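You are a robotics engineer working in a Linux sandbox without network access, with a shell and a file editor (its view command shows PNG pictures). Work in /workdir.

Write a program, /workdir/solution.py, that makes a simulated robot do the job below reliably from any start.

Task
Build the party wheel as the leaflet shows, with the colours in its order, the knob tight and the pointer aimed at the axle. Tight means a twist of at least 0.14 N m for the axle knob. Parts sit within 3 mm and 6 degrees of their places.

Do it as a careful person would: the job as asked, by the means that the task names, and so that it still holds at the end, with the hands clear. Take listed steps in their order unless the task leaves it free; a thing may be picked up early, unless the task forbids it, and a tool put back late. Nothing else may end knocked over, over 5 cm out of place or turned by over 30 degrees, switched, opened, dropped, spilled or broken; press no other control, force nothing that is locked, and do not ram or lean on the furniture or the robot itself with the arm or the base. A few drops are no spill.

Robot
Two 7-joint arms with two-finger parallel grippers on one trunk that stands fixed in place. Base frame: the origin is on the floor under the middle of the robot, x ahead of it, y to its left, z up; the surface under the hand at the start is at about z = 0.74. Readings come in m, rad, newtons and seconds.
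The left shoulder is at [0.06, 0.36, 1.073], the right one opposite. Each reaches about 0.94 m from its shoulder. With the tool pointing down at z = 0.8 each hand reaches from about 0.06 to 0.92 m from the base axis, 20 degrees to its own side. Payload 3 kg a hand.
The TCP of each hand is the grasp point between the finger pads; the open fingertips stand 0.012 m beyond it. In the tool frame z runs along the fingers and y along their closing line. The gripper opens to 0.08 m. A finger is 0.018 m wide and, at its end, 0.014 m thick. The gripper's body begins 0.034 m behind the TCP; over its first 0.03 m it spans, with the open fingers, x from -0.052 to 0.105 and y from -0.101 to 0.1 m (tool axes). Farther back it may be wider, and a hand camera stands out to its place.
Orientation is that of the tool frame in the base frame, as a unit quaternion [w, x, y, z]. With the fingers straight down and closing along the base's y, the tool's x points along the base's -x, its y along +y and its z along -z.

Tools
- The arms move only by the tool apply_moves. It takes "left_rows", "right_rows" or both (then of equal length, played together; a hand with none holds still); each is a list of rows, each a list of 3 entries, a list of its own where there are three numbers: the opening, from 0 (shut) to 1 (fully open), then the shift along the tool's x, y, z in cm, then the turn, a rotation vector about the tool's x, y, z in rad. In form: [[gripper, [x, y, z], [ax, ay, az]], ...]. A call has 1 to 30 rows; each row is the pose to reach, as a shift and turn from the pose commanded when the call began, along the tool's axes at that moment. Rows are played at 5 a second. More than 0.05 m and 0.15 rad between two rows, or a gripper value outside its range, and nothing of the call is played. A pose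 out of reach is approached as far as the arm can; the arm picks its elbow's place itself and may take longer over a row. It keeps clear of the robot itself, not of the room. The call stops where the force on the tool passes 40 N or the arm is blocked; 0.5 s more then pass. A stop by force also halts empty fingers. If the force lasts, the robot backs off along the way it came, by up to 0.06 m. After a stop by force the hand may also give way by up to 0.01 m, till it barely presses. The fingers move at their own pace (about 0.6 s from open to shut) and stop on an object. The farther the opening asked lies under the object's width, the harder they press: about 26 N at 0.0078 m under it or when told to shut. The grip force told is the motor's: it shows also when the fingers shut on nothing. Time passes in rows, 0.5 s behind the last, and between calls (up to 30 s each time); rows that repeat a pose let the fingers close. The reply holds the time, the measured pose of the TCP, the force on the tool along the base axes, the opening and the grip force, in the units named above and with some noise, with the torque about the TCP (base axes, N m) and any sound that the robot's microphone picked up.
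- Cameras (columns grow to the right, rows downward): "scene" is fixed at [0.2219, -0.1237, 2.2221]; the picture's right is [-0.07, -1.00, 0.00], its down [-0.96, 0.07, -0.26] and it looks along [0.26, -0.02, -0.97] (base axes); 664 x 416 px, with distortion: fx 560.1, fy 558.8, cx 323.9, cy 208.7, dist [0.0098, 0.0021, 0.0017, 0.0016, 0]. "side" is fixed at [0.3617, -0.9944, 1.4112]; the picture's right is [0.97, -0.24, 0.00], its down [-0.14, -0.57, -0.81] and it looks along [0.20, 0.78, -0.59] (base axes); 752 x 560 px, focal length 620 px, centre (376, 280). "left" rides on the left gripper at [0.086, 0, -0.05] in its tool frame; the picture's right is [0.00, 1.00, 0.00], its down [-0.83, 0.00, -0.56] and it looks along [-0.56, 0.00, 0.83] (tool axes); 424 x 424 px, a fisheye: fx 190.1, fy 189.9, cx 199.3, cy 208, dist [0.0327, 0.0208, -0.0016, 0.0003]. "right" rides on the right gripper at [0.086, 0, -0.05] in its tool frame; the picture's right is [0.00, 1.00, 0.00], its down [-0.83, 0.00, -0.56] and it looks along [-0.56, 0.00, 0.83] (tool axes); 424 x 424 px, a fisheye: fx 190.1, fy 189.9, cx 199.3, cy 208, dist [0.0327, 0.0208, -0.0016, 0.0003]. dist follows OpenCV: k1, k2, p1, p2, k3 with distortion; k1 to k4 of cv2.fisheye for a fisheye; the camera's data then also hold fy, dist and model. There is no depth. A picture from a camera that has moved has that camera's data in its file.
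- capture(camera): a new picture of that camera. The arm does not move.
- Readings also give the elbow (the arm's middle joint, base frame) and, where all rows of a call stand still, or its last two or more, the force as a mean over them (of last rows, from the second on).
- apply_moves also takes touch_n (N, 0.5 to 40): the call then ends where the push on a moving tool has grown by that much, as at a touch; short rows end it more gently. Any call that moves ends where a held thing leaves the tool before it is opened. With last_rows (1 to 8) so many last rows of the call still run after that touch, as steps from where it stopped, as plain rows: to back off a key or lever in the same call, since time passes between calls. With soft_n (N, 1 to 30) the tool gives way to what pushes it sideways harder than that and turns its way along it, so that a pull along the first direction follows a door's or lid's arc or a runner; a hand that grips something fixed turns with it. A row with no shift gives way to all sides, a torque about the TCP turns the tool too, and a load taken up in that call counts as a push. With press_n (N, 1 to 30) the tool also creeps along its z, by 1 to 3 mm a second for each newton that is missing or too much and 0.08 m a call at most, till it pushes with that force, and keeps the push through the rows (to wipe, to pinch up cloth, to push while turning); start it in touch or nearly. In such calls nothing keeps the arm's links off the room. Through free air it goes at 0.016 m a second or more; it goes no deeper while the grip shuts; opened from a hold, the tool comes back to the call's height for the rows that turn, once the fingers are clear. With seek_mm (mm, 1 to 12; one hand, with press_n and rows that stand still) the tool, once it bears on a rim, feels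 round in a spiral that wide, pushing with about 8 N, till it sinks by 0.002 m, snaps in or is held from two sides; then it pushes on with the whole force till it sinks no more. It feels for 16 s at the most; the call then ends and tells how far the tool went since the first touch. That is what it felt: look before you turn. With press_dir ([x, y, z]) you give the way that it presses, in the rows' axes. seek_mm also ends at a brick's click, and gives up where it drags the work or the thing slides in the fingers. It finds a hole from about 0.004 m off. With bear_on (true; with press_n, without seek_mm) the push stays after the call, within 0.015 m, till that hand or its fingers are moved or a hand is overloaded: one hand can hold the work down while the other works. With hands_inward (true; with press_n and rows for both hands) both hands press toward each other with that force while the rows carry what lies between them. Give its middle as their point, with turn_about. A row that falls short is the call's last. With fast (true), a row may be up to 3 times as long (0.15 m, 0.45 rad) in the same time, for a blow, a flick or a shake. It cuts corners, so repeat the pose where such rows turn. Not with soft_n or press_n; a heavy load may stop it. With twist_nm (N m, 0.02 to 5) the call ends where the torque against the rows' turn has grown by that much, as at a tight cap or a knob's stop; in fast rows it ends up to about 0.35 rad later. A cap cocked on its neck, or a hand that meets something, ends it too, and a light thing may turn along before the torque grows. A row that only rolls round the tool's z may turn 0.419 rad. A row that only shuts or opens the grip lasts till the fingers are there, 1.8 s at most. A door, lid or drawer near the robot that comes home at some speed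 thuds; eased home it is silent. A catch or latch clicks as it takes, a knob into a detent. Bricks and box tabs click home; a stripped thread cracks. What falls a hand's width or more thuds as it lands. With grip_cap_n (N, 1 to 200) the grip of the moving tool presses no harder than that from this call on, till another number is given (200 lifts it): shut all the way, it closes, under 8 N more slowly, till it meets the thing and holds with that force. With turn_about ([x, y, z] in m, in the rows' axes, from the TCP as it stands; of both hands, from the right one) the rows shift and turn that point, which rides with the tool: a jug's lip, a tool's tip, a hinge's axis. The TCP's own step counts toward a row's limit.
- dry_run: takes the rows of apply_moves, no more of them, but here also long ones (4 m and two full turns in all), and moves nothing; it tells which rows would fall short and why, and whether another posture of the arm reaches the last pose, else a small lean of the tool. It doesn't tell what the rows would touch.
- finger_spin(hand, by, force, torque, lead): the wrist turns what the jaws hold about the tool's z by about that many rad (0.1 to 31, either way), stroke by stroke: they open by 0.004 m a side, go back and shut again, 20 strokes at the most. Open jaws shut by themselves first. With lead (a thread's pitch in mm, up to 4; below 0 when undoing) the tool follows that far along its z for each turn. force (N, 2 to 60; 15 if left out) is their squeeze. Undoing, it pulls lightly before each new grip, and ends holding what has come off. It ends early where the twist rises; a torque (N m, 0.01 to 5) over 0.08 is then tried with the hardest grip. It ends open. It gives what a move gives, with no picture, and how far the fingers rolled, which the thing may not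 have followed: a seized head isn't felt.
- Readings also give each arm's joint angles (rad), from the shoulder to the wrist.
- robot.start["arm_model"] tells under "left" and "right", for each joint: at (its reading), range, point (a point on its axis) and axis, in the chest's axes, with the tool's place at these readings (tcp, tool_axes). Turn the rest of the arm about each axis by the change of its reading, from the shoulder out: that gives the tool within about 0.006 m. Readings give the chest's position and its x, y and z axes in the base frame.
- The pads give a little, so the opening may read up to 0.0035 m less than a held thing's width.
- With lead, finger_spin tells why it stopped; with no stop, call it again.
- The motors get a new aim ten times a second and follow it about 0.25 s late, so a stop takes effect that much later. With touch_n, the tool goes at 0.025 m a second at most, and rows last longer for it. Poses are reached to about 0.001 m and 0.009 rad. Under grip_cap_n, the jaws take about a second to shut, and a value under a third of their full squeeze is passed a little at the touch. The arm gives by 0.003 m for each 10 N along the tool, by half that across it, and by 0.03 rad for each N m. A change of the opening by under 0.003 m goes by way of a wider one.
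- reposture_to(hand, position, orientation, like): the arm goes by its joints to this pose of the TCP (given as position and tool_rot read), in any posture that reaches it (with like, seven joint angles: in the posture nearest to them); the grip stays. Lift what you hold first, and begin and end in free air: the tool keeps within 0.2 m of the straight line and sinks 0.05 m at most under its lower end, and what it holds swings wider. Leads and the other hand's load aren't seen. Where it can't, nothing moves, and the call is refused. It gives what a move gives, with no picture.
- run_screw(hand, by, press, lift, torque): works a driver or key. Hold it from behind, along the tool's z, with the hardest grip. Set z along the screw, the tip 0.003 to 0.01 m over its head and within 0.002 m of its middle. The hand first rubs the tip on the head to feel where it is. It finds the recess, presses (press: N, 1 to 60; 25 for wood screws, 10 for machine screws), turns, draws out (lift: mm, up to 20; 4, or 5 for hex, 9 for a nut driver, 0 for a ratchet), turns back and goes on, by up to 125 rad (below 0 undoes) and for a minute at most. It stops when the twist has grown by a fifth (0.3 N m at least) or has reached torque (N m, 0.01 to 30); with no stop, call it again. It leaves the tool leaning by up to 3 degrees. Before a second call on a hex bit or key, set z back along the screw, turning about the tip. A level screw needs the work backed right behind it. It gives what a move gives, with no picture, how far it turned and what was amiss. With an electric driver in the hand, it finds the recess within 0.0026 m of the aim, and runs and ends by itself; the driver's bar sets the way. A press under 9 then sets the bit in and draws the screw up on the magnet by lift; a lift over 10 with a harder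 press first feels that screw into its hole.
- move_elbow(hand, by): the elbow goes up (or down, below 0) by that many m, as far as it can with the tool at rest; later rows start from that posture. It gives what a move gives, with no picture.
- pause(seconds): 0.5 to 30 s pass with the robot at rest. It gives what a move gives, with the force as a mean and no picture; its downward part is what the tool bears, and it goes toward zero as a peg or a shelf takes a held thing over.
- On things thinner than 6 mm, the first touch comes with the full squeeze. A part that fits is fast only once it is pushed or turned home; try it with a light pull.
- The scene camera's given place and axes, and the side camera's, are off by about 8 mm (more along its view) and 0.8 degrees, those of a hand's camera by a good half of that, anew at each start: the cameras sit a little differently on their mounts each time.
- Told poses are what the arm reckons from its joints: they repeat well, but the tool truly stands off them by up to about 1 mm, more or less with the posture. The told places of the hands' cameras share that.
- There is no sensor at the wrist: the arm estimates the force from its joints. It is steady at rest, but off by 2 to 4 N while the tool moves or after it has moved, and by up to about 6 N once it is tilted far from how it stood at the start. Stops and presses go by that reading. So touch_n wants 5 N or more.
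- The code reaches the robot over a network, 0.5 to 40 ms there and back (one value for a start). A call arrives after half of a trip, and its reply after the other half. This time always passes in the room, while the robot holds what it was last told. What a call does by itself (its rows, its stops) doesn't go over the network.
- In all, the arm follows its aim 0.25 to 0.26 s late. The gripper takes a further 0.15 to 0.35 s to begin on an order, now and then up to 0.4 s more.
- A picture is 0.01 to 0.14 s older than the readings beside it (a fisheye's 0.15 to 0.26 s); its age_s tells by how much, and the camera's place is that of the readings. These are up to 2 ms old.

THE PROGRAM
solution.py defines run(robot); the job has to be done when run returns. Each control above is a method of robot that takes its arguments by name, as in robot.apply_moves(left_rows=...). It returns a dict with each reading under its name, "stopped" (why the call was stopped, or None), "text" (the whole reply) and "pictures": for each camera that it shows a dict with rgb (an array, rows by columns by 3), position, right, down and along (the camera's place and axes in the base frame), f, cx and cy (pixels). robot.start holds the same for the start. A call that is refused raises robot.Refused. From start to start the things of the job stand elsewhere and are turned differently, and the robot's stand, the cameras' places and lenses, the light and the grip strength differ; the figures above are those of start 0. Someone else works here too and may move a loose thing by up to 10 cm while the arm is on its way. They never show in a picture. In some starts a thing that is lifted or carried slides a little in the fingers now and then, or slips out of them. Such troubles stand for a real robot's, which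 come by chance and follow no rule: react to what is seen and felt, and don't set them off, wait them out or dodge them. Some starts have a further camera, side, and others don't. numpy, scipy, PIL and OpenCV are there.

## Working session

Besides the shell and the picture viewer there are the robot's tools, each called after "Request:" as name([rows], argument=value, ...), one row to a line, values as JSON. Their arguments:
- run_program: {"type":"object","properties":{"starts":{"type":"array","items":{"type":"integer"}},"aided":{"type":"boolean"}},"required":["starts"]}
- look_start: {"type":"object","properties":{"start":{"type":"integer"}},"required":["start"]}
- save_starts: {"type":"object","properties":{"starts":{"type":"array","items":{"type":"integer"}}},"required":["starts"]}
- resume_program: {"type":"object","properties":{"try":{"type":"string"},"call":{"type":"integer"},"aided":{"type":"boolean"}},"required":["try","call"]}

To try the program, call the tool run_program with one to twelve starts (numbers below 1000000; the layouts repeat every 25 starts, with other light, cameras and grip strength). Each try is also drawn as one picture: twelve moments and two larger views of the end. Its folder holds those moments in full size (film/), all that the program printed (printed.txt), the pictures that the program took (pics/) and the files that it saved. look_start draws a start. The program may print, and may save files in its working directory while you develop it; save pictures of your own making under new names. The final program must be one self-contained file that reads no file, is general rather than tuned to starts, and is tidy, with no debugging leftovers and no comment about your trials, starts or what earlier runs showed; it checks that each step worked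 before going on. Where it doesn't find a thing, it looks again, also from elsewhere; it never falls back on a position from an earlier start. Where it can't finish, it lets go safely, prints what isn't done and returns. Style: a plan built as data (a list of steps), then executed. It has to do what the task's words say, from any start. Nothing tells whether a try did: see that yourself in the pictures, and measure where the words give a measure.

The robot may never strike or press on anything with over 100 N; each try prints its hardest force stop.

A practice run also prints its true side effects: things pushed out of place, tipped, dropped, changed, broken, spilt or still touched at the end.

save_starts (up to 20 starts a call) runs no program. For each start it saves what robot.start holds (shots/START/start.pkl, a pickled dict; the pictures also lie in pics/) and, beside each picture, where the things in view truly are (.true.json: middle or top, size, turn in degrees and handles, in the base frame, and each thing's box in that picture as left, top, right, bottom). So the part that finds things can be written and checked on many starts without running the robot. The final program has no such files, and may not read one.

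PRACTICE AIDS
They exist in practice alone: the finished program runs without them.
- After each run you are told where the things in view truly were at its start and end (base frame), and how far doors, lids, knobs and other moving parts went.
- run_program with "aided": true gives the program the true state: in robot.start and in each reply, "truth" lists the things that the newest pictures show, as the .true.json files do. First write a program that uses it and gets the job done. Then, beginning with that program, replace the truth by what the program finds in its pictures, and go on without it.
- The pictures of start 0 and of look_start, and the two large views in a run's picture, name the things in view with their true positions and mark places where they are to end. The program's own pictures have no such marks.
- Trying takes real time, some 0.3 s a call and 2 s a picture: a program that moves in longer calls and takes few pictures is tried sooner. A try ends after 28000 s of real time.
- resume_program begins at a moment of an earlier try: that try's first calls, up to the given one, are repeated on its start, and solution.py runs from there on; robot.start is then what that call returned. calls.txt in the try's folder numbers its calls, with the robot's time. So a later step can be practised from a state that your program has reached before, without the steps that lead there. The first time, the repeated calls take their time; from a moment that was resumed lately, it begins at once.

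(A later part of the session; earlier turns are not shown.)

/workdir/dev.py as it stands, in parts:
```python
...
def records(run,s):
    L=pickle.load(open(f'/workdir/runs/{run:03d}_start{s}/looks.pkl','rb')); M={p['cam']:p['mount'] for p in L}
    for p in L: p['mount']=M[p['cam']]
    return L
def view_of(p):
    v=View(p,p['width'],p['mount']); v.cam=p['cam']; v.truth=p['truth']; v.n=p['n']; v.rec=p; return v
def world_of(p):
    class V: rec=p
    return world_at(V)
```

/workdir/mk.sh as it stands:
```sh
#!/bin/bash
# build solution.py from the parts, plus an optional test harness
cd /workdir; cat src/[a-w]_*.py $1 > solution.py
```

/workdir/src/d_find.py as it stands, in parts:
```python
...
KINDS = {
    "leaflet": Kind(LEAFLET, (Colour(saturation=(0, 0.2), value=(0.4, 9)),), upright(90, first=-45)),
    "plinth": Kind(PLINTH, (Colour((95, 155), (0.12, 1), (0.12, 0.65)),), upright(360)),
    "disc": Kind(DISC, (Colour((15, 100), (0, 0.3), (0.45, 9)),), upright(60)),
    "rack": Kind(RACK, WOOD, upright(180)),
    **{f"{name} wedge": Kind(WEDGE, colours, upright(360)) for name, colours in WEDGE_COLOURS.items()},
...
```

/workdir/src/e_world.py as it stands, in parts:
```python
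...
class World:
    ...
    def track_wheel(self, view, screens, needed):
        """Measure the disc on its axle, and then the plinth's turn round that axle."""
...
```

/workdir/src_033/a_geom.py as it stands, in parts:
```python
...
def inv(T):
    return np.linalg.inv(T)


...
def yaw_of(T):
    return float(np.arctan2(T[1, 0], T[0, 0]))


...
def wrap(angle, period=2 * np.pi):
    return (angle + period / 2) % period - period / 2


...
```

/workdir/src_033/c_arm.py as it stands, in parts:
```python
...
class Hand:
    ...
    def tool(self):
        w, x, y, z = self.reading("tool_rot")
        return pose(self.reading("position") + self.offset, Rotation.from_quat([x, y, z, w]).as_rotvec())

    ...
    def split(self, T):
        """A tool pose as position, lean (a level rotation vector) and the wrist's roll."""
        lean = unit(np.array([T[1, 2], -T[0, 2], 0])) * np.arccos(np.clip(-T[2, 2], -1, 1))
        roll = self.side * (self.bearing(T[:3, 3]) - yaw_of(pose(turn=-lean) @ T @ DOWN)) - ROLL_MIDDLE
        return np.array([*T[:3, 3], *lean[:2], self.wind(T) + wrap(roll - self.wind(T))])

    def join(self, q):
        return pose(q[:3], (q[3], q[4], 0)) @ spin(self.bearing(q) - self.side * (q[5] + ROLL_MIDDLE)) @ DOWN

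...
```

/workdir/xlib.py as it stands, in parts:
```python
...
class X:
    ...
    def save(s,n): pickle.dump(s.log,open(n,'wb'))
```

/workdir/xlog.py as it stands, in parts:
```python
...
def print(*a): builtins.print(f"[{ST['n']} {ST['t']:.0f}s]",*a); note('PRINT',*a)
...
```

```bash
cd /workdir && cat > r7.py <<'E'
import dev,sys,time
from dev import *
R=[p for p in records(33,248) if 200<p['n']<452]; res=[]
for p in R[::2]:
    W=world_of(p); v=view_of(p); h=p['held']; sc=[(KINDS[h[0]].model,v.tool@inv(h[2]))] if h and h[1]==v.cam else []
    b=yaw_of(W['plinth'].pose); t=time.time()
    W.track_wheel(v,sc,0.15)
    res.append('%d:%.0f>%.0f'%(p['n'],np.degrees(wrap(b+np.radians(89))),np.degrees(wrap(yaw_of(W['plinth'].pose)+np.radians(89)))))
print(' '.join(res))
E
OMP_NUM_THREADS=1 timeout 200 python r7.py; ls runs/033_start248; head -c 900 runs/033_start248/calls.txt; ls runs/033_start248/pics | head -5; ls runs/033_start248/pics | wc -l; cat runs/033_start248/pics/$(ls runs/033_start248/pics | grep json | sed -n 9p) | head -c 700; df -h /workdir | tail -1
```

```text
204:43>43 209:50>1 217:50>50 224:50>-0 232:98>-0 239:97>97 244:99>-0 253:152>152 260:152>152 269:121>121 276:144>144 281:143>-0 291:-167>-167 298:165>-0 307:-168>-168 314:-162>-162 319:178>178 334:162>162 341:162>162 350:162>162 354:162>1 359:-169>-169 363:162>162 367:137>137 375:112>112 388:112>112 395:112>112 404:112>112 409:111>111 421:111>111 428:111>-1 431:111>-1 441:85>-0 445:105>-0 450:56>-0
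calls.txt
detail.txt
film
film.png
looks.pkl
pics
printed.txt
solution.py
1 2.4 s apply_moves
2 3.9 s apply_moves
3 4.3 s capture
4 6.4 s apply_moves
5 6.8 s capture
6 8.9 s apply_moves
7 9.3 s capture
8 11.6 s apply_moves
9 12.0 s capture
10 13.3 s apply_moves
11 16.6 s apply_moves
12 17.0 s capture
13 19.0 s apply_moves
14 19.4 s capture
15 21.4 s apply_moves
16 21.8 s capture
17 23.9 s apply_moves
18 24.2 s capture
19 26.2 s apply_moves
20 26.6 s capture
21 28.6 s apply_moves
22 28.9 s capture
23 59.0 s dry_run
24 61.5 s apply_moves
25 61.9 s capture
26 63.1 s apply_moves
27 65.2 s apply_moves
28 66.9 s apply_moves
29 67.2 s capture
30 68.8 s apply_moves
31 71.3 s apply_moves
32 71.6 s capture
33 73.5 s apply_moves
34 73.8 s capture
35 75.2 s apply_moves
36 76.2 s apply_moves
37 81.7 s apply_moves
38 82.8 s apply_moves
39 84.1 s apply_moves
40 84.5 s capture
41 86.1 s dry_run
42 87.2 s apply_moves
43 87.6 s capture
44 90.5 s apply_moves
45 90.9 s capture
46000_left.json
000_left.png
000_right.json
000_right.png
000_scene.json
342
{"position": [0.4157, -0.1298, 0.9935], "right": [0.0021, 1.0, 0.0054], "down": [0.8267, -0.0048, 0.5626], "along": [0.5626, 0.0033, -0.8267], "f": 190.1, "cx": 199.3, "cy": 208.0, "fy": 189.9, "dist": [0.0327, 0.0208, -0.0016, 0.0003], "model": "fisheye", "age_s": 0.169}/dev/vda        252G  6.7G   75G   9% /
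```

```bash
cd /workdir && ./mk.sh && python lint.py; rm -rf src_034; cp -r src src_034; cp solution.py sol_034.py; wc -l solution.py; awk 'length>120' solution.py | wc -l; tail -5 solution.py
```

```text
unused ['numpy', '__getitem__']
undefined set()
2064 solution.py
0
    for act in (builder.recover, *(partial(builder.park, hand) for hand in builder.hands)):
        try:
            act()
        except Trouble as trouble:
            print(f"While clearing the hands: {trouble}")
```

Request:
run_program(starts=[312,313,314,315,316,317,318,319,320,321,322,323], aided=false)

```text
start 312: the program ran to its end; ended at 800 s after 390 calls; force stops 0; side effects: none; picture: runs/034_start312/film.png
truly, at the start (base frame, m): wheel plinth middle [0.553, -0.06, 0.78], turned -89.0 degrees; bearing ring middle [0.72, 0.084, 0.745], turned -104.0 degrees; wheel disc middle [0.583, 0.269, 0.758], turned 86.0 degrees; red wedge middle [0.673, -0.247, 0.751], turned 5.0 degrees; wheel peg middle [0.935, 0.28, 0.756], turned 17.0 degrees; yellow wedge middle [0.438, -0.319, 0.751], turned -59.0 degrees; wheel peg middle [0.598, 0.104, 0.756], turned 14.0 degrees; blue wedge middle [0.607, -0.4, 0.751], turned 1.0 degrees; wheel peg middle [0.681, 0.138, 0.756], turned 176.0 degrees; orange wedge middle [0.516, -0.506, 0.751], turned 91.0 degrees; wheel peg middle [0.75, 0.005, 0.756], turned 179.0 degrees; green wedge middle [0.778, -0.558, 0.751], turned -101.0 degrees; wheel peg middle [0.836, 0.274, 0.756], turned -20.0 degrees; purple wedge middle [0.614, -0.549, 0.751], turned -170.0 degrees; wheel peg middle [0.903, 0.389, 0.756], turned -117.0 degrees; hub washer middle [0.413, -0.113, 0.744], turned 51.0 degrees
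truly, at the end (base frame, m): wheel plinth middle [0.552, -0.059, 0.78], turned -89.0 degrees; bearing ring middle [0.551, -0.029, 0.763], turned -103.0 degrees; wheel disc middle [0.552, -0.029, 0.786], turned 31.0 degrees; red wedge middle [0.503, -0.029, 0.788], turned -89.0 degrees; wheel peg middle [0.553, -0.121, 0.793], turned 112.0 degrees; yellow wedge middle [0.528, -0.07, 0.788], turned -29.0 degrees; wheel peg middle [0.551, 0.063, 0.793], turned 30.0 degrees; blue wedge middle [0.576, -0.07, 0.788], turned 31.0 degrees; wheel peg middle [0.471, 0.016, 0.793], turned 144.0 degrees; orange wedge middle [0.601, -0.028, 0.788], turned 91.0 degrees; wheel peg middle [0.632, -0.074, 0.793], turned 148.0 degrees; green wedge middle [0.576, 0.014, 0.788], turned 150.0 degrees; wheel peg middle [0.473, -0.075, 0.793], turned -95.0 degrees; purple wedge middle [0.526, 0.014, 0.788], turned -149.0 degrees; wheel peg middle [0.63, 0.018, 0.793], turned 33.0 degrees; hub washer middle [0.552, -0.029, 0.808], turned 71.0 degrees
The party wheel is built.

start 313: the program ran to its end; ended at 786 s after 381 calls; force stops 0; side effects: none; picture: runs/034_start313/film.png
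truly, at the start (base frame, m): wheel plinth middle [0.498, -0.026, 0.78], turned -28.0 degrees; bearing ring middle [0.742, 0.014, 0.745], turned 168.0 degrees; wheel disc middle [0.499, 0.302, 0.758], turned 39.0 degrees; red wedge middle [0.666, -0.249, 0.751], turned 20.0 degrees; wheel peg middle [0.81, -0.006, 0.756], turned -111.0 degrees; yellow wedge middle [0.782, -0.413, 0.751], turned -100.0 degrees; wheel peg middle [0.799, 0.317, 0.756], turned 87.0 degrees; blue wedge middle [0.637, -0.359, 0.751], turned -89.0 degrees; wheel peg middle [0.748, 0.431, 0.746], turned -177.0 degrees; orange wedge middle [0.584, -0.485, 0.751], turned 84.0 degrees; wheel peg middle [0.802, 0.26, 0.756], turned 169.0 degrees; green wedge middle [0.689, -0.514, 0.751], turned -104.0 degrees; wheel peg middle [0.801, -0.173, 0.756], turned -61.0 degrees; purple wedge middle [0.412, -0.426, 0.751], turned -41.0 degrees; wheel peg middle [0.683, -0.084, 0.756], turned -97.0 degrees; hub washer middle [0.575, -0.252, 0.744], turned 51.0 degrees
truly, at the end (base frame, m): wheel plinth middle [0.497, -0.026, 0.78], turned -28.0 degrees; bearing ring middle [0.47, -0.011, 0.763], turned 110.0 degrees; wheel disc middle [0.47, -0.011, 0.786], turned 31.0 degrees; red wedge middle [0.447, -0.052, 0.788], turned -29.0 degrees; wheel peg middle [0.468, 0.081, 0.793], turned 161.0 degrees; yellow wedge middle [0.495, -0.052, 0.788], turned 31.0 degrees; wheel peg middle [0.389, 0.034, 0.793], turned 73.0 degrees; blue wedge middle [0.518, -0.01, 0.788], turned 91.0 degrees; wheel peg middle [0.391, -0.059, 0.793], turned 62.0 degrees; orange wedge middle [0.494, 0.032, 0.788], turned 151.0 degrees; wheel peg middle [0.471, -0.102, 0.793], turned 65.0 degrees; green wedge middle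 [0.445, 0.032, 0.788], turned -149.0 degrees; wheel peg middle [0.55, -0.055, 0.793], turned 2.0 degrees; purple wedge middle [0.422, -0.012, 0.788], turned -89.0 degrees; wheel peg middle [0.549, 0.036, 0.793], turned -92.0 degrees; hub washer middle [0.47, -0.011, 0.808], turned 81.0 degrees
The party wheel is built.

start 314: the program ran to its end; ended at 814 s after 396 calls; force stops 0; side effects: none; picture: runs/034_start314/film.png
truly, at the start (base frame, m): wheel plinth middle [0.453, 0.025, 0.78], turned 126.0 degrees; bearing ring middle [0.889, 0.35, 0.745], turned -86.0 degrees; wheel disc middle [0.534, 0.286, 0.758], turned -88.0 degrees; red wedge middle [0.691, -0.148, 0.751], turned 111.0 degrees; wheel peg middle [0.714, 0.377, 0.756], turned 121.0 degrees; yellow wedge middle [0.545, -0.191, 0.751], turned -4.0 degrees; wheel peg middle [0.66, 0.035, 0.756], turned -163.0 degrees; blue wedge middle [0.784, -0.42, 0.751], turned -42.0 degrees; wheel peg middle [0.655, -0.031, 0.756], turned 5.0 degrees; orange wedge middle [0.547, -0.314, 0.751], turned -71.0 degrees; wheel peg middle [0.692, -0.003, 0.756], turned -148.0 degrees; green wedge middle [0.644, -0.458, 0.751], turned 107.0 degrees; wheel peg middle [0.723, 0.19, 0.756], turned -11.0 degrees; purple wedge middle [0.443, -0.403, 0.751], turned -68.0 degrees; wheel peg middle [0.83, 0.198, 0.756], turned 111.0 degrees; hub washer middle [0.769, 0.108, 0.744], turned 29.0 degrees
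truly, at the end (base frame, m): wheel plinth middle [0.453, 0.025, 0.78], turned 126.0 degrees; bearing ring middle [0.471, 0.001, 0.763], turned -20.0 degrees; wheel disc middle [0.471, 0.001, 0.786], turned -112.0 degrees; red wedge middle [0.51, 0.031, 0.788], turned 128.0 degrees; wheel peg middle [0.563, 0.014, 0.793], turned 53.0 degrees; yellow wedge middle [0.465, 0.05, 0.788], turned -172.0 degrees; wheel peg middle [0.414, 0.074, 0.793], turned -156.0 degrees; blue wedge middle [0.426, 0.019, 0.788], turned -113.0 degrees; wheel peg middle [0.528, -0.071, 0.793], turned 13.0 degrees; orange wedge middle [0.433, -0.028, 0.788], turned -52.0 degrees; wheel peg middle [0.506, 0.086, 0.793], turned -155.0 degrees; green wedge middle [0.478, -0.047, 0.788], turned 8.0 degrees; wheel peg middle [0.436, -0.084, 0.793], turned -34.0 degrees; purple wedge middle [0.515, -0.017, 0.788], turned 68.0 degrees; wheel peg middle [0.38, -0.011, 0.793], turned 119.0 degrees; hub washer middle [0.471, 0.001, 0.808], turned 7.0 degrees
The party wheel is built.

start 315: the program ran to its end; ended at 787 s after 380 calls; force stops 0; side effects: none; picture: runs/034_start315/film.png
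truly, at the start (base frame, m): wheel plinth middle [0.559, -0.077, 0.78], turned -85.0 degrees; bearing ring middle [0.919, 0.248, 0.745], turned 144.0 degrees; wheel disc middle [0.546, 0.228, 0.758], turned 0.0 degrees; red wedge middle [0.715, -0.23, 0.751], turned -105.0 degrees; wheel peg middle [0.684, 0.077, 0.756], turned 148.0 degrees; yellow wedge middle [0.738, -0.441, 0.751], turned -40.0 degrees; wheel peg middle [0.665, 0.021, 0.756], turned 89.0 degrees; blue wedge middle [0.523, -0.26, 0.751], turned -105.0 degrees; wheel peg middle [0.711, 0.251, 0.756], turned -34.0 degrees; orange wedge middle [0.538, -0.392, 0.751], turned -173.0 degrees; wheel peg middle [0.566, 0.359, 0.756], turned 29.0 degrees; green wedge middle [0.799, -0.558, 0.751], turned -140.0 degrees; wheel peg middle [0.709, 0.345, 0.756], turned -140.0 degrees; purple wedge middle [0.57, -0.61, 0.751], turned 62.0 degrees; wheel peg middle [0.841, 0.136, 0.756], turned 30.0 degrees; hub washer middle [0.697, 0.166, 0.744], turned 137.0 degrees
truly, at the end (base frame, m): wheel plinth middle [0.558, -0.077, 0.78], turned -85.0 degrees; bearing ring middle [0.556, -0.046, 0.763], turned -122.0 degrees; wheel disc middle [0.556, -0.046, 0.786], turned -26.0 degrees; red wedge middle [0.509, -0.05, 0.788], turned -86.0 degrees; wheel peg middle [0.48, -0.098, 0.793], turned 139.0 degrees; yellow wedge middle [0.535, -0.089, 0.788], turned -26.0 degrees; wheel peg middle [0.55, 0.045, 0.793], turned 152.0 degrees; blue wedge middle [0.583, -0.086, 0.788], turned 34.0 degrees; wheel peg middle [0.639, -0.087, 0.793], turned -44.0 degrees; orange wedge middle [0.606, -0.043, 0.788], turned 94.0 degrees; wheel peg middle [0.474, -0.006, 0.793], turned 19.0 degrees; green wedge middle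 [0.578, -0.003, 0.788], turned 153.0 degrees; wheel peg middle [0.563, -0.138, 0.793], turned -167.0 degrees; purple wedge middle [0.529, -0.006, 0.788], turned -147.0 degrees; wheel peg middle [0.633, 0.005, 0.793], turned -177.0 degrees; hub washer middle [0.556, -0.046, 0.808], turned 110.0 degrees
The party wheel is built.

start 316: the program ran to its end; ended at 783 s after 390 calls; force stops 0; side effects: none; picture: runs/034_start316/film.png
truly, at the start (base frame, m): wheel plinth middle [0.538, -0.184, 0.78], turned -25.0 degrees; bearing ring middle [0.772, -0.074, 0.745], turned -55.0 degrees; wheel disc middle [0.549, 0.148, 0.758], turned -92.0 degrees; red wedge middle [0.609, -0.409, 0.751], turned -91.0 degrees; wheel peg middle [0.828, -0.049, 0.756], turned -96.0 degrees; yellow wedge middle [0.748, -0.664, 0.751], turned -18.0 degrees; wheel peg middle [0.659, -0.03, 0.756], turned -27.0 degrees; blue wedge middle [0.493, -0.403, 0.751], turned -53.0 degrees; wheel peg middle [0.65, 0.28, 0.756], turned 3.0 degrees; orange wedge middle [0.645, -0.654, 0.751], turned 93.0 degrees; wheel peg middle [0.753, 0.243, 0.756], turned 84.0 degrees; green wedge middle [0.637, -0.549, 0.751], turned 100.0 degrees; wheel peg middle [0.866, 0.193, 0.756], turned -131.0 degrees; purple wedge middle [0.5, -0.607, 0.751], turned 12.0 degrees; wheel peg middle [0.826, 0.011, 0.756], turned -81.0 degrees; hub washer middle [0.574, -0.023, 0.744], turned 134.0 degrees
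truly, at the end (base frame, m): wheel plinth middle [0.537, -0.184, 0.78], turned -25.0 degrees; bearing ring middle [0.51, -0.171, 0.763], turned -35.0 degrees; wheel disc middle [0.509, -0.171, 0.786], turned -85.0 degrees; red wedge middle [0.489, -0.214, 0.788], turned -25.0 degrees; wheel peg middle [0.585, -0.118, 0.793], turned 164.0 degrees; yellow wedge middle [0.537, -0.21, 0.788], turned 35.0 degrees; wheel peg middle [0.501, -0.079, 0.793], turned -22.0 degrees; blue wedge middle [0.557, -0.167, 0.788], turned 95.0 degrees; wheel peg middle [0.434, -0.223, 0.793], turned -36.0 degrees; orange wedge middle [0.53, -0.127, 0.788], turned 154.0 degrees; wheel peg middle [0.517, -0.262, 0.793], turned 13.0 degrees; green wedge middle [0.481, -0.13, 0.788], turned -145.0 degrees; wheel peg middle [0.592, -0.21, 0.793], turned -156.0 degrees; purple wedge middle [0.462, -0.175, 0.788], turned -85.0 degrees; wheel peg middle [0.426, -0.132, 0.793], turned -32.0 degrees; hub washer middle [0.509, -0.172, 0.808], turned 154.0 degrees
wedges into the disc: the yellow wedge slipped out of the fingers
wedges into the disc: the right arm stopped: stopped in row 2 (right hand): the held thing left the tool; the commanded pose is now the measured one
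The party wheel is built.

start 317: the program ran to its end; ended at 814 s after 388 calls; force stops 0; side effects: none; picture: runs/034_start317/film.png
truly, at the start (base frame, m): wheel plinth middle [0.584, -0.035, 0.78], turned -129.0 degrees; bearing ring middle [0.835, -0.1, 0.745], turned -120.0 degrees; wheel disc middle [0.534, 0.279, 0.758], turned 11.0 degrees; red wedge middle [0.72, -0.252, 0.751], turned -85.0 degrees; wheel peg middle [0.791, 0.248, 0.756], turned 34.0 degrees; yellow wedge middle [0.563, -0.241, 0.751], turned 159.0 degrees; wheel peg middle [0.712, 0.151, 0.756], turned 160.0 degrees; blue wedge middle [0.683, -0.542, 0.751], turned -82.0 degrees; wheel peg middle [0.79, 0.032, 0.756], turned 125.0 degrees; orange wedge middle [0.684, -0.413, 0.751], turned 16.0 degrees; wheel peg middle [0.746, 0.125, 0.756], turned 161.0 degrees; green wedge middle [0.569, -0.386, 0.751], turned 84.0 degrees; wheel peg middle [0.824, 0.053, 0.756], turned 149.0 degrees; purple wedge middle [0.44, -0.442, 0.751], turned -156.0 degrees; wheel peg middle [0.887, -0.07, 0.756], turned 14.0 degrees; hub washer middle [0.835, -0.019, 0.744], turned 85.0 degrees
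truly, at the end (base frame, m): wheel plinth middle [0.583, -0.035, 0.78], turned -129.0 degrees; bearing ring middle [0.602, -0.012, 0.763], turned 141.0 degrees; wheel disc middle [0.602, -0.011, 0.786], turned -10.0 degrees; red wedge middle [0.566, 0.02, 0.788], turned -130.0 degrees; wheel peg middle [0.662, 0.059, 0.793], turned -67.0 degrees; yellow wedge middle [0.557, -0.027, 0.788], turned -71.0 degrees; wheel peg middle [0.543, -0.082, 0.793], turned 133.0 degrees; blue wedge middle [0.594, -0.058, 0.788], turned -10.0 degrees; wheel peg middle [0.571, 0.075, 0.793], turned -140.0 degrees; orange wedge middle [0.639, -0.042, 0.788], turned 50.0 degrees; wheel peg middle [0.693, -0.028, 0.793], turned -166.0 degrees; green wedge middle [0.648, 0.005, 0.788], turned 110.0 degrees; wheel peg middle [0.633, -0.098, 0.793], turned -176.0 degrees; purple wedge middle [0.611, 0.037, 0.788], turned 170.0 degrees; wheel peg middle [0.512, 0.005, 0.793], turned -41.0 degrees; hub washer middle [0.602, -0.011, 0.808], turned -16.0 degrees
The party wheel is built.

start 318: the program ran to its end; ended at 831 s after 391 calls; force stops 0; side effects: none; picture: runs/034_start318/film.png
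truly, at the start (base frame, m): wheel plinth middle [0.487, -0.234, 0.78], turned -140.0 degrees; bearing ring middle [0.869, 0.136, 0.745], turned -83.0 degrees; wheel disc middle [0.588, 0.106, 0.758], turned 74.0 degrees; red wedge middle [0.684, -0.313, 0.751], turned 90.0 degrees; wheel peg middle [0.689, 0.256, 0.756], turned -94.0 degrees; yellow wedge middle [0.446, -0.438, 0.751], turned 37.0 degrees; wheel peg middle [0.796, -0.043, 0.756], turned 12.0 degrees; blue wedge middle [0.405, -0.564, 0.751], turned 99.0 degrees; wheel peg middle [0.736, 0.19, 0.756], turned 172.0 degrees; orange wedge middle [0.559, -0.501, 0.751], turned -122.0 degrees; wheel peg middle [0.832, 0.078, 0.756], turned -136.0 degrees; green wedge middle [0.739, -0.416, 0.751], turned -56.0 degrees; wheel peg middle [0.78, -0.16, 0.756], turned -46.0 degrees; purple wedge middle [0.869, -0.511, 0.751], turned -96.0 degrees; wheel peg middle [0.738, 0.102, 0.746], turned 89.0 degrees; hub washer middle [0.68, -0.132, 0.744], turned 136.0 degrees
truly, at the end (base frame, m): wheel plinth middle [0.486, -0.234, 0.78], turned -140.0 degrees; wheel disc middle [0.51, -0.215, 0.786], turned 100.0 degrees; red wedge middle [0.477, -0.177, 0.788], turned -140.0 degrees; wheel peg middle [0.527, -0.305, 0.793], turned 127.0 degrees; yellow wedge middle [0.462, -0.224, 0.788], turned -80.0 degrees; wheel peg middle [0.439, -0.275, 0.793], turned -97.0 degrees; blue wedge middle [0.493, -0.261, 0.788], turned -19.0 degrees; wheel peg middle [0.597, -0.246, 0.793], turned -13.0 degrees; orange wedge middle [0.541, -0.251, 0.788], turned 40.0 degrees; wheel peg middle [0.423, -0.184, 0.793], turned -111.0 degrees; green wedge middle [0.557, -0.205, 0.788], turned 100.0 degrees; wheel peg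 middle [0.58, -0.155, 0.793], turned -35.0 degrees; purple wedge middle [0.527, -0.168, 0.788], turned 161.0 degrees; wheel peg middle [0.493, -0.124, 0.793], turned 85.0 degrees; hub washer middle [0.509, -0.214, 0.808], turned 146.0 degrees; pointer post middle [0.412, -0.296, 0.793], turned -140.0 degrees
The party wheel is built.

start 319: the program ran to its end; ended at 881 s after 439 calls; force stops 0; side effects: none; picture: runs/034_start319/film.png
truly, at the start (base frame, m): wheel plinth middle [0.442, -0.126, 0.78], turned -148.0 degrees; bearing ring middle [0.629, -0.01, 0.745], turned -51.0 degrees; wheel disc middle [0.497, 0.242, 0.758], turned 79.0 degrees; red wedge middle [0.671, -0.293, 0.751], turned -163.0 degrees; wheel peg middle [0.705, -0.004, 0.756], turned -70.0 degrees; yellow wedge middle [0.578, -0.31, 0.751], turned -90.0 degrees; wheel peg middle [0.783, -0.012, 0.756], turned 141.0 degrees; blue wedge middle [0.818, -0.536, 0.751], turned 166.0 degrees; wheel peg middle [0.682, 0.103, 0.756], turned -145.0 degrees; orange wedge middle [0.798, -0.33, 0.751], turned -30.0 degrees; wheel peg middle [0.551, 0.054, 0.756], turned 100.0 degrees; green wedge middle [0.402, -0.462, 0.751], turned -41.0 degrees; wheel peg middle [0.622, -0.065, 0.756], turned 10.0 degrees; purple wedge middle [0.554, -0.496, 0.751], turned -13.0 degrees; wheel peg middle [0.486, 0.048, 0.756], turned -95.0 degrees; hub washer middle [0.504, -0.353, 0.744], turned 86.0 degrees
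truly, at the end (base frame, m): wheel plinth middle [0.44, -0.127, 0.78], turned -148.0 degrees; bearing ring middle [0.467, -0.111, 0.763], turned -111.0 degrees; wheel disc middle [0.467, -0.111, 0.786], turned 32.0 degrees; red wedge middle [0.441, -0.07, 0.788], turned -148.0 degrees; wheel peg middle [0.47, -0.203, 0.793], turned -82.0 degrees; yellow wedge middle [0.419, -0.113, 0.788], turned -88.0 degrees; wheel peg middle [0.386, -0.068, 0.793], turned 103.0 degrees; blue wedge middle [0.444, -0.153, 0.788], turned -28.0 degrees; wheel peg middle [0.463, -0.019, 0.793], turned -129.0 degrees; orange wedge middle [0.492, -0.151, 0.788], turned 32.0 degrees; wheel peg middle [0.545, -0.062, 0.793], turned 74.0 degrees; green wedge middle [0.515, -0.109, 0.788], turned 93.0 degrees; wheel peg middle [0.548, -0.154, 0.793], turned 103.0 degrees; purple wedge middle [0.49, -0.067, 0.788], turned 152.0 degrees; wheel peg middle [0.389, -0.16, 0.793], turned 159.0 degrees; hub washer middle [0.466, -0.11, 0.808], turned 133.0 degrees
ring onto the axle: the right arm stopped: stopped in row 9 (right hand): the held thing left the tool; the commanded pose is now the measured one
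ring onto the axle: the ring slipped out of the fingers
wedges into the disc: the orange wedge slipped out of the fingers
wedges into the disc: the right arm stopped: stopped in row 2 (right hand): the held thing left the tool; the commanded pose is now the measured one
pointer onto the post: the right arm stopped: stopped in row 1 (right hand): the held thing left the tool; the commanded pose is now the measured one
pointer onto the post: the pointer slipped out of the fingers
The party wheel is built.

start 320: the program ran to its end; ended at 782 s after 378 calls; force stops 0; side effects: none; picture: runs/034_start320/film.png
truly, at the start (base frame, m): wheel plinth middle [0.477, -0.222, 0.78], turned -31.0 degrees; bearing ring middle [0.743, -0.161, 0.745], turned -156.0 degrees; wheel disc middle [0.591, 0.184, 0.758], turned -85.0 degrees; red wedge middle [0.789, -0.495, 0.751], turned -58.0 degrees; wheel peg middle [0.721, 0.132, 0.756], turned 3.0 degrees; yellow wedge middle [0.659, -0.452, 0.751], turned -114.0 degrees; wheel peg middle [0.836, 0.101, 0.756], turned 59.0 degrees; blue wedge middle [0.666, -0.673, 0.751], turned 101.0 degrees; wheel peg middle [0.666, -0.101, 0.756], turned 40.0 degrees; orange wedge middle [0.424, -0.482, 0.751], turned -170.0 degrees; wheel peg middle [0.854, 0.319, 0.756], turned 104.0 degrees; green wedge middle [0.781, -0.608, 0.751], turned -161.0 degrees; wheel peg middle [0.748, 0.174, 0.756], turned -68.0 degrees; purple wedge middle [0.554, -0.556, 0.751], turned -170.0 degrees; wheel peg middle [0.752, -0.302, 0.756], turned 106.0 degrees; hub washer middle [0.589, -0.016, 0.744], turned 100.0 degrees
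truly, at the end (base frame, m): wheel plinth middle [0.478, -0.223, 0.78], turned -31.0 degrees; bearing ring middle [0.451, -0.208, 0.763], turned 173.0 degrees; wheel disc middle [0.452, -0.207, 0.786], turned -149.0 degrees; red wedge middle [0.429, -0.249, 0.788], turned -29.0 degrees; wheel peg middle [0.531, -0.159, 0.793], turned -42.0 degrees; yellow wedge middle [0.477, -0.248, 0.788], turned 31.0 degrees; wheel peg middle [0.454, -0.299, 0.793], turned 75.0 degrees; blue wedge middle [0.501, -0.205, 0.788], turned 92.0 degrees; wheel peg middle [0.373, -0.255, 0.793], turned 41.0 degrees; orange wedge middle [0.476, -0.164, 0.788], turned 151.0 degrees; wheel peg middle [0.533, -0.251, 0.793], turned 90.0 degrees; green wedge middle [0.426, -0.165, 0.788], turned -149.0 degrees; wheel peg middle [0.371, -0.163, 0.793], turned -158.0 degrees; purple wedge middle [0.404, -0.208, 0.788], turned -89.0 degrees; wheel peg middle [0.45, -0.115, 0.793], turned 91.0 degrees; hub washer middle [0.452, -0.207, 0.808], turned 77.0 degrees
The party wheel is built.

start 321: the program ran to its end; ended at 921 s after 443 calls; force stops 0; side effects: none; picture: runs/034_start321/film.png
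truly, at the start (base frame, m): wheel plinth middle [0.592, -0.024, 0.78], turned 98.0 degrees; bearing ring middle [0.869, 0.058, 0.745], turned 26.0 degrees; wheel disc middle [0.556, 0.32, 0.758], turned -156.0 degrees; red wedge middle [0.671, -0.312, 0.751], turned 154.0 degrees; wheel peg middle [0.765, 0.22, 0.756], turned 7.0 degrees; yellow wedge middle [0.55, -0.55, 0.751], turned -114.0 degrees; wheel peg middle [0.782, 0.053, 0.756], turned 69.0 degrees; blue wedge middle [0.851, -0.411, 0.751], turned 63.0 degrees; wheel peg middle [0.715, 0.11, 0.756], turned -29.0 degrees; orange wedge middle [0.522, -0.394, 0.751], turned 77.0 degrees; wheel peg middle [0.938, 0.31, 0.756], turned 173.0 degrees; green wedge middle [0.684, -0.472, 0.751], turned -36.0 degrees; wheel peg middle [0.719, 0.013, 0.756], turned -66.0 degrees; purple wedge middle [0.495, -0.21, 0.751], turned 12.0 degrees; wheel peg middle [0.722, 0.231, 0.756], turned 139.0 degrees; hub washer middle [0.772, 0.117, 0.744], turned 5.0 degrees
truly, at the end (base frame, m): wheel plinth middle [0.592, -0.024, 0.78], turned 98.0 degrees; bearing ring middle [0.596, -0.054, 0.763], turned 79.0 degrees; wheel disc middle [0.596, -0.054, 0.786], turned 158.0 degrees; red wedge middle [0.644, -0.047, 0.788], turned 98.0 degrees; wheel peg middle [0.682, -0.088, 0.793], turned 3.0 degrees; yellow wedge middle [0.614, -0.008, 0.788], turned 159.0 degrees; wheel peg middle [0.669, 0.003, 0.793], turned 62.0 degrees; blue wedge middle [0.565, -0.016, 0.788], turned -142.0 degrees; wheel peg middle [0.511, -0.02, 0.793], turned -21.0 degrees; orange wedge middle [0.548, -0.061, 0.788], turned -82.0 degrees; wheel peg middle [0.609, -0.145, 0.793], turned -149.0 degrees; green wedge middle [0.579,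 -0.098, 0.788], turned -22.0 degrees; wheel peg middle [0.584, 0.037, 0.793], turned -19.0 degrees; purple wedge middle [0.626, -0.091, 0.788], turned 38.0 degrees; wheel peg middle [0.524, -0.111, 0.793], turned 102.0 degrees; hub washer middle [0.596, -0.054, 0.808], turned -5.0 degrees
pegs into the rim: the peg slipped out of the fingers
pegs into the rim: the left arm stopped: stopped in row 1 (left hand): the held thing left the tool; the commanded pose is now the measured one
The party wheel is built.

start 322: the program ran to its end; ended at 840 s after 412 calls; force stops 0; side effects: none; picture: runs/034_start322/film.png
truly, at the start (base frame, m): wheel plinth middle [0.573, -0.116, 0.78], turned -149.0 degrees; bearing ring middle [0.852, -0.046, 0.745], turned -133.0 degrees; wheel disc middle [0.604, 0.314, 0.758], turned -112.0 degrees; red wedge middle [0.795, -0.511, 0.751], turned -88.0 degrees; wheel peg middle [0.699, 0.071, 0.756], turned 90.0 degrees; yellow wedge middle [0.516, -0.371, 0.751], turned -100.0 degrees; wheel peg middle [0.491, 0.07, 0.756], turned -28.0 degrees; blue wedge middle [0.717, -0.343, 0.751], turned -127.0 degrees; wheel peg middle [0.737, 0.038, 0.756], turned 159.0 degrees; orange wedge middle [0.824, -0.283, 0.751], turned 12.0 degrees; wheel peg middle [0.899, 0.249, 0.756], turned -136.0 degrees; green wedge middle [0.668, -0.562, 0.751], turned 24.0 degrees; wheel peg middle [0.775, 0.082, 0.756], turned -16.0 degrees; purple wedge middle [0.479, -0.521, 0.751], turned 136.0 degrees; wheel peg middle [0.654, 0.157, 0.756], turned -132.0 degrees; hub washer middle [0.619, 0.08, 0.744], turned 128.0 degrees
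truly, at the end (base frame, m): wheel plinth middle [0.572, -0.116, 0.78], turned -149.0 degrees; bearing ring middle [0.598, -0.101, 0.763], turned 91.0 degrees; wheel disc middle [0.598, -0.1, 0.786], turned -150.0 degrees; red wedge middle [0.574, -0.059, 0.788], turned -150.0 degrees; wheel peg middle [0.678, -0.053, 0.793], turned 45.0 degrees; yellow wedge middle [0.55, -0.1, 0.788], turned -90.0 degrees; wheel peg middle [0.598, -0.008, 0.793], turned 3.0 degrees; blue wedge middle [0.574, -0.141, 0.788], turned -30.0 degrees; wheel peg middle [0.519, -0.054, 0.793], turned 162.0 degrees; orange wedge middle [0.623, -0.141, 0.788], turned 30.0 degrees; wheel peg middle [0.678, -0.145, 0.793], turned -136.0 degrees; green wedge middle [0.648, -0.099, 0.788], turned 91.0 degrees; wheel peg middle [0.519, -0.146, 0.793], turned -45.0 degrees; purple wedge middle [0.623, -0.057, 0.788], turned 150.0 degrees; wheel peg middle [0.599, -0.192, 0.793], turned -147.0 degrees; hub washer middle [0.598, -0.101, 0.808], turned 129.0 degrees
disc onto the axle: the disc slipped out of the fingers
disc onto the axle: the left arm stopped: stopped in row 2 (left hand): the held thing left the tool; the commanded pose is now the measured one
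The party wheel is built.

start 323: the program ran to its end; ended at 1144 s after 547 calls; force stops 0; side effects: none; picture: runs/034_start323/film.png
truly, at the start (base frame, m): wheel plinth middle [0.606, -0.205, 0.78], turned -89.0 degrees; bearing ring middle [0.817, -0.263, 0.745], turned -123.0 degrees; wheel disc middle [0.651, 0.103, 0.758], turned -178.0 degrees; red wedge middle [0.494, -0.589, 0.751], turned 160.0 degrees; wheel peg middle [0.715, -0.091, 0.756], turned 116.0 degrees; yellow wedge middle [0.527, -0.403, 0.751], turned -37.0 degrees; wheel peg middle [0.786, 0.054, 0.756], turned 138.0 degrees; blue wedge middle [0.647, -0.41, 0.751], turned -141.0 degrees; wheel peg middle [0.894, 0.241, 0.756], turned -177.0 degrees; orange wedge middle [0.575, -0.775, 0.751], turned -169.0 degrees; wheel peg middle [0.809, -0.081, 0.756], turned 7.0 degrees; green wedge middle [0.728, -0.579, 0.751], turned -107.0 degrees; wheel peg middle [0.885, -0.175, 0.756], turned -108.0 degrees; purple wedge middle [0.611, -0.558, 0.751], turned -122.0 degrees; wheel peg middle [0.562, -0.048, 0.756], turned -9.0 degrees; hub washer middle [0.733, -0.183, 0.744], turned 172.0 degrees
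truly, at the end (base frame, m): wheel plinth middle [0.606, -0.205, 0.78], turned -89.0 degrees; bearing ring middle [0.606, -0.174, 0.763], turned -119.0 degrees; wheel disc middle [0.605, -0.174, 0.786], turned 151.0 degrees; red wedge middle [0.557, -0.176, 0.788], turned -89.0 degrees; wheel peg middle [0.607, -0.266, 0.793], turned 147.0 degrees; yellow wedge middle [0.582, -0.216, 0.788], turned -29.0 degrees; wheel peg middle [0.524, -0.13, 0.793], turned -175.0 degrees; blue wedge middle [0.631, -0.216, 0.788], turned 32.0 degrees; wheel peg middle [0.684, -0.127, 0.793], turned -161.0 degrees; orange wedge middle [0.654, -0.173, 0.788], turned 92.0 degrees; wheel peg middle [0.526, -0.222, 0.793], turned -2.0 degrees; green wedge middle [0.628, -0.131, 0.788], turned 151.0 degrees; wheel peg middle [0.686, -0.218, 0.793], turned 133.0 degrees; purple wedge middle [0.579, -0.132, 0.788], turned -149.0 degrees; wheel peg middle [0.603, -0.082, 0.793], turned -21.0 degrees; hub washer middle [0.605, -0.174, 0.808], turned -127.0 degrees
disc onto the axle: the right arm stopped: stopped in row 9 (right hand): the held thing left the tool; the commanded pose is now the measured one
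disc onto the axle: the disc slipped out of the fingers
disc onto the axle: the disc slipped out of the fingers
disc onto the axle: the right arm stopped: stopped in row 3 (right hand): the held thing left the tool; the commanded pose is now the measured one
wedges into the disc: the right arm stopped: stopped in row 13 (right hand): the held thing left the tool; the commanded pose is now the measured one
wedges into the disc: the orange wedge slipped out of the fingers
pegs into the rim: the peg slipped out of the fingers
pegs into the rim: the right arm stopped: stopped in row 1 (right hand): the held thing left the tool; the commanded pose is now the measured one
pegs into the rim: the right arm stopped: stopped in row 12 (right hand): the held thing left the tool; the commanded pose is now the measured one
pegs into the rim: the peg slipped out of the fingers
The party wheel is built.
```

```bash
cd /workdir; ls runs/034_start312 runs/034_start312/film; python -c "
from PIL import Image; print(Image.open('runs/034_start312/film.png').size)"; cat runs/034_start312/printed.txt; ls runs/034_start312/pics | tail -6
```

```text
runs/034_start312:
calls.txt
film
film.png
pics
printed.txt
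solution.py

runs/034_start312/film:
00_0s.png
01_23s.png
02_79s.png
03_103s.png
04_134s.png
05_169s.png
06_231s.png
07_287s.png
08_361s.png
09_448s.png
10_625s.png
11_800s.png
(1280, 1000)
The party wheel is built.
426_right.json
426_right.png
427_right.json
427_right.png
435_right.json
435_right.png
```

View /workdir/runs/034_start312/film.png

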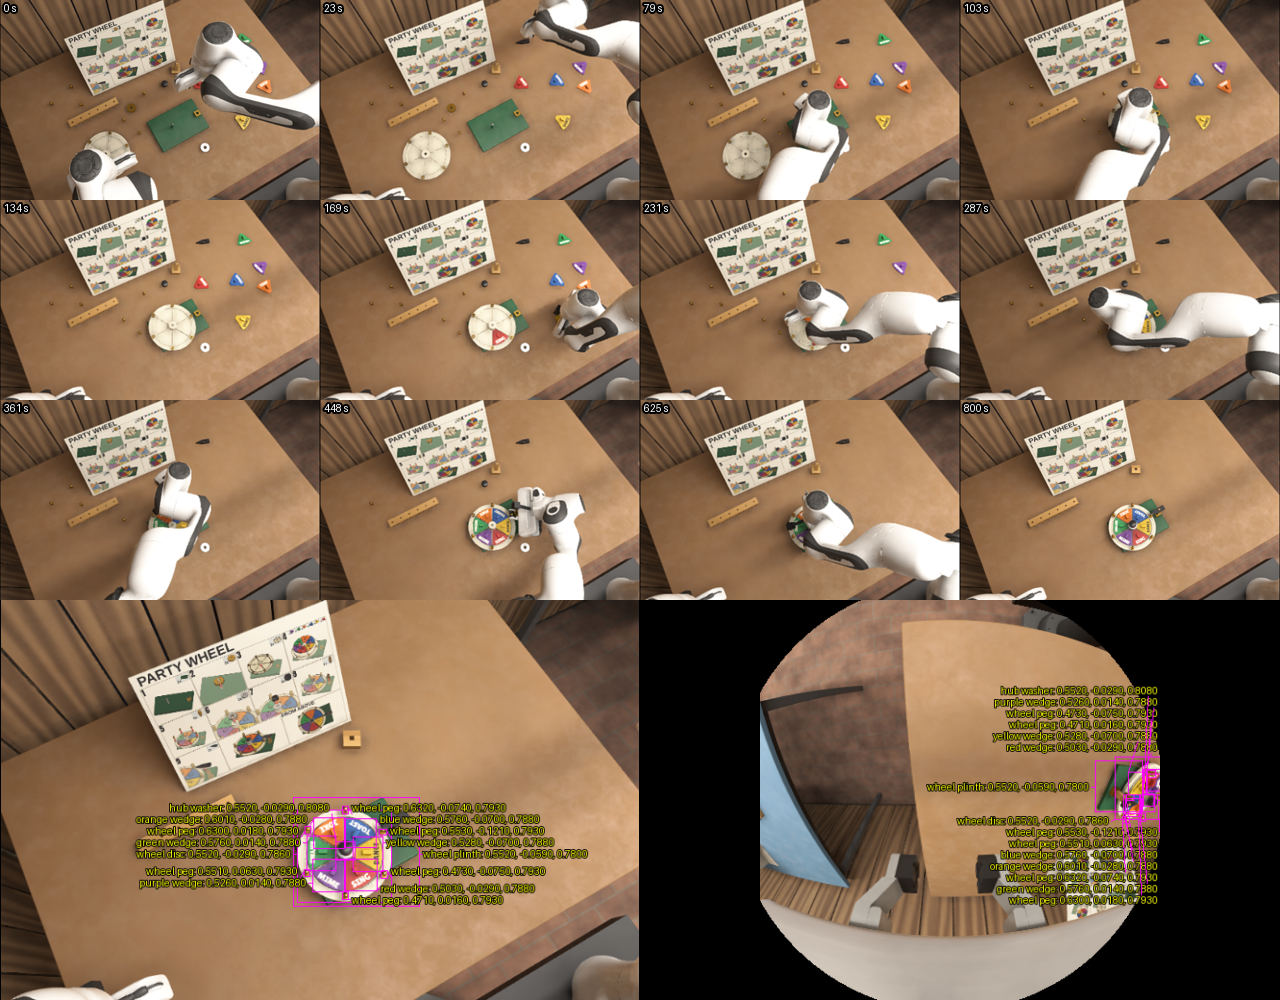

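```bash
cd /workdir && cat > endsheet.py <<'E'
import sys,glob,numpy as np,cv2
from PIL import Image
run=sys.argv[1]; ims=[]
for d in sorted(glob.glob(f'runs/{run}_start*')):
    a=np.array(Image.open(sorted(glob.glob(d+'/film/*.png'))[-1]).convert('RGB'))
    hsv=cv2.cvtColor(a,cv2.COLOR_RGB2HSV); m=((hsv[...,0]>45)&(hsv[...,0]<80)&(hsv[...,1]>60)&(hsv[...,2]<150)).astype(np.float32)
    b=cv2.GaussianBlur(m,(0,0),18); y,x=np.unravel_index(b.argmax(),b.shape); r=80
    c=cv2.warpAffine(a,np.array([[2.,0,-2*(x-r)],[0,2,-2*(y-r)]]),(320,320),flags=cv2.INTER_CUBIC)
    p=sorted(glob.glob(d+'/pics/*.png'),key=lambda f:int(f.split('/')[-1].split('_')[0]))[-1]
    h=np.array(Image.open(p).convert('RGB'))[20:340,50:370]
    im=np.ascontiguousarray(np.hstack([c,np.clip(h*1.2,0,255).astype(np.uint8)])); cv2.putText(im,d[-3:],(4,18),0,0.6,(255,255,0),2); ims.append(im)
while len(ims)%3: ims.append(0*ims[0])
Image.fromarray(np.vstack([np.hstack(ims[i:i+3]) for i in range(0,len(ims),3)])).save('v/a.png')
E
python endsheet.py 034
```

```text
(no output)
```

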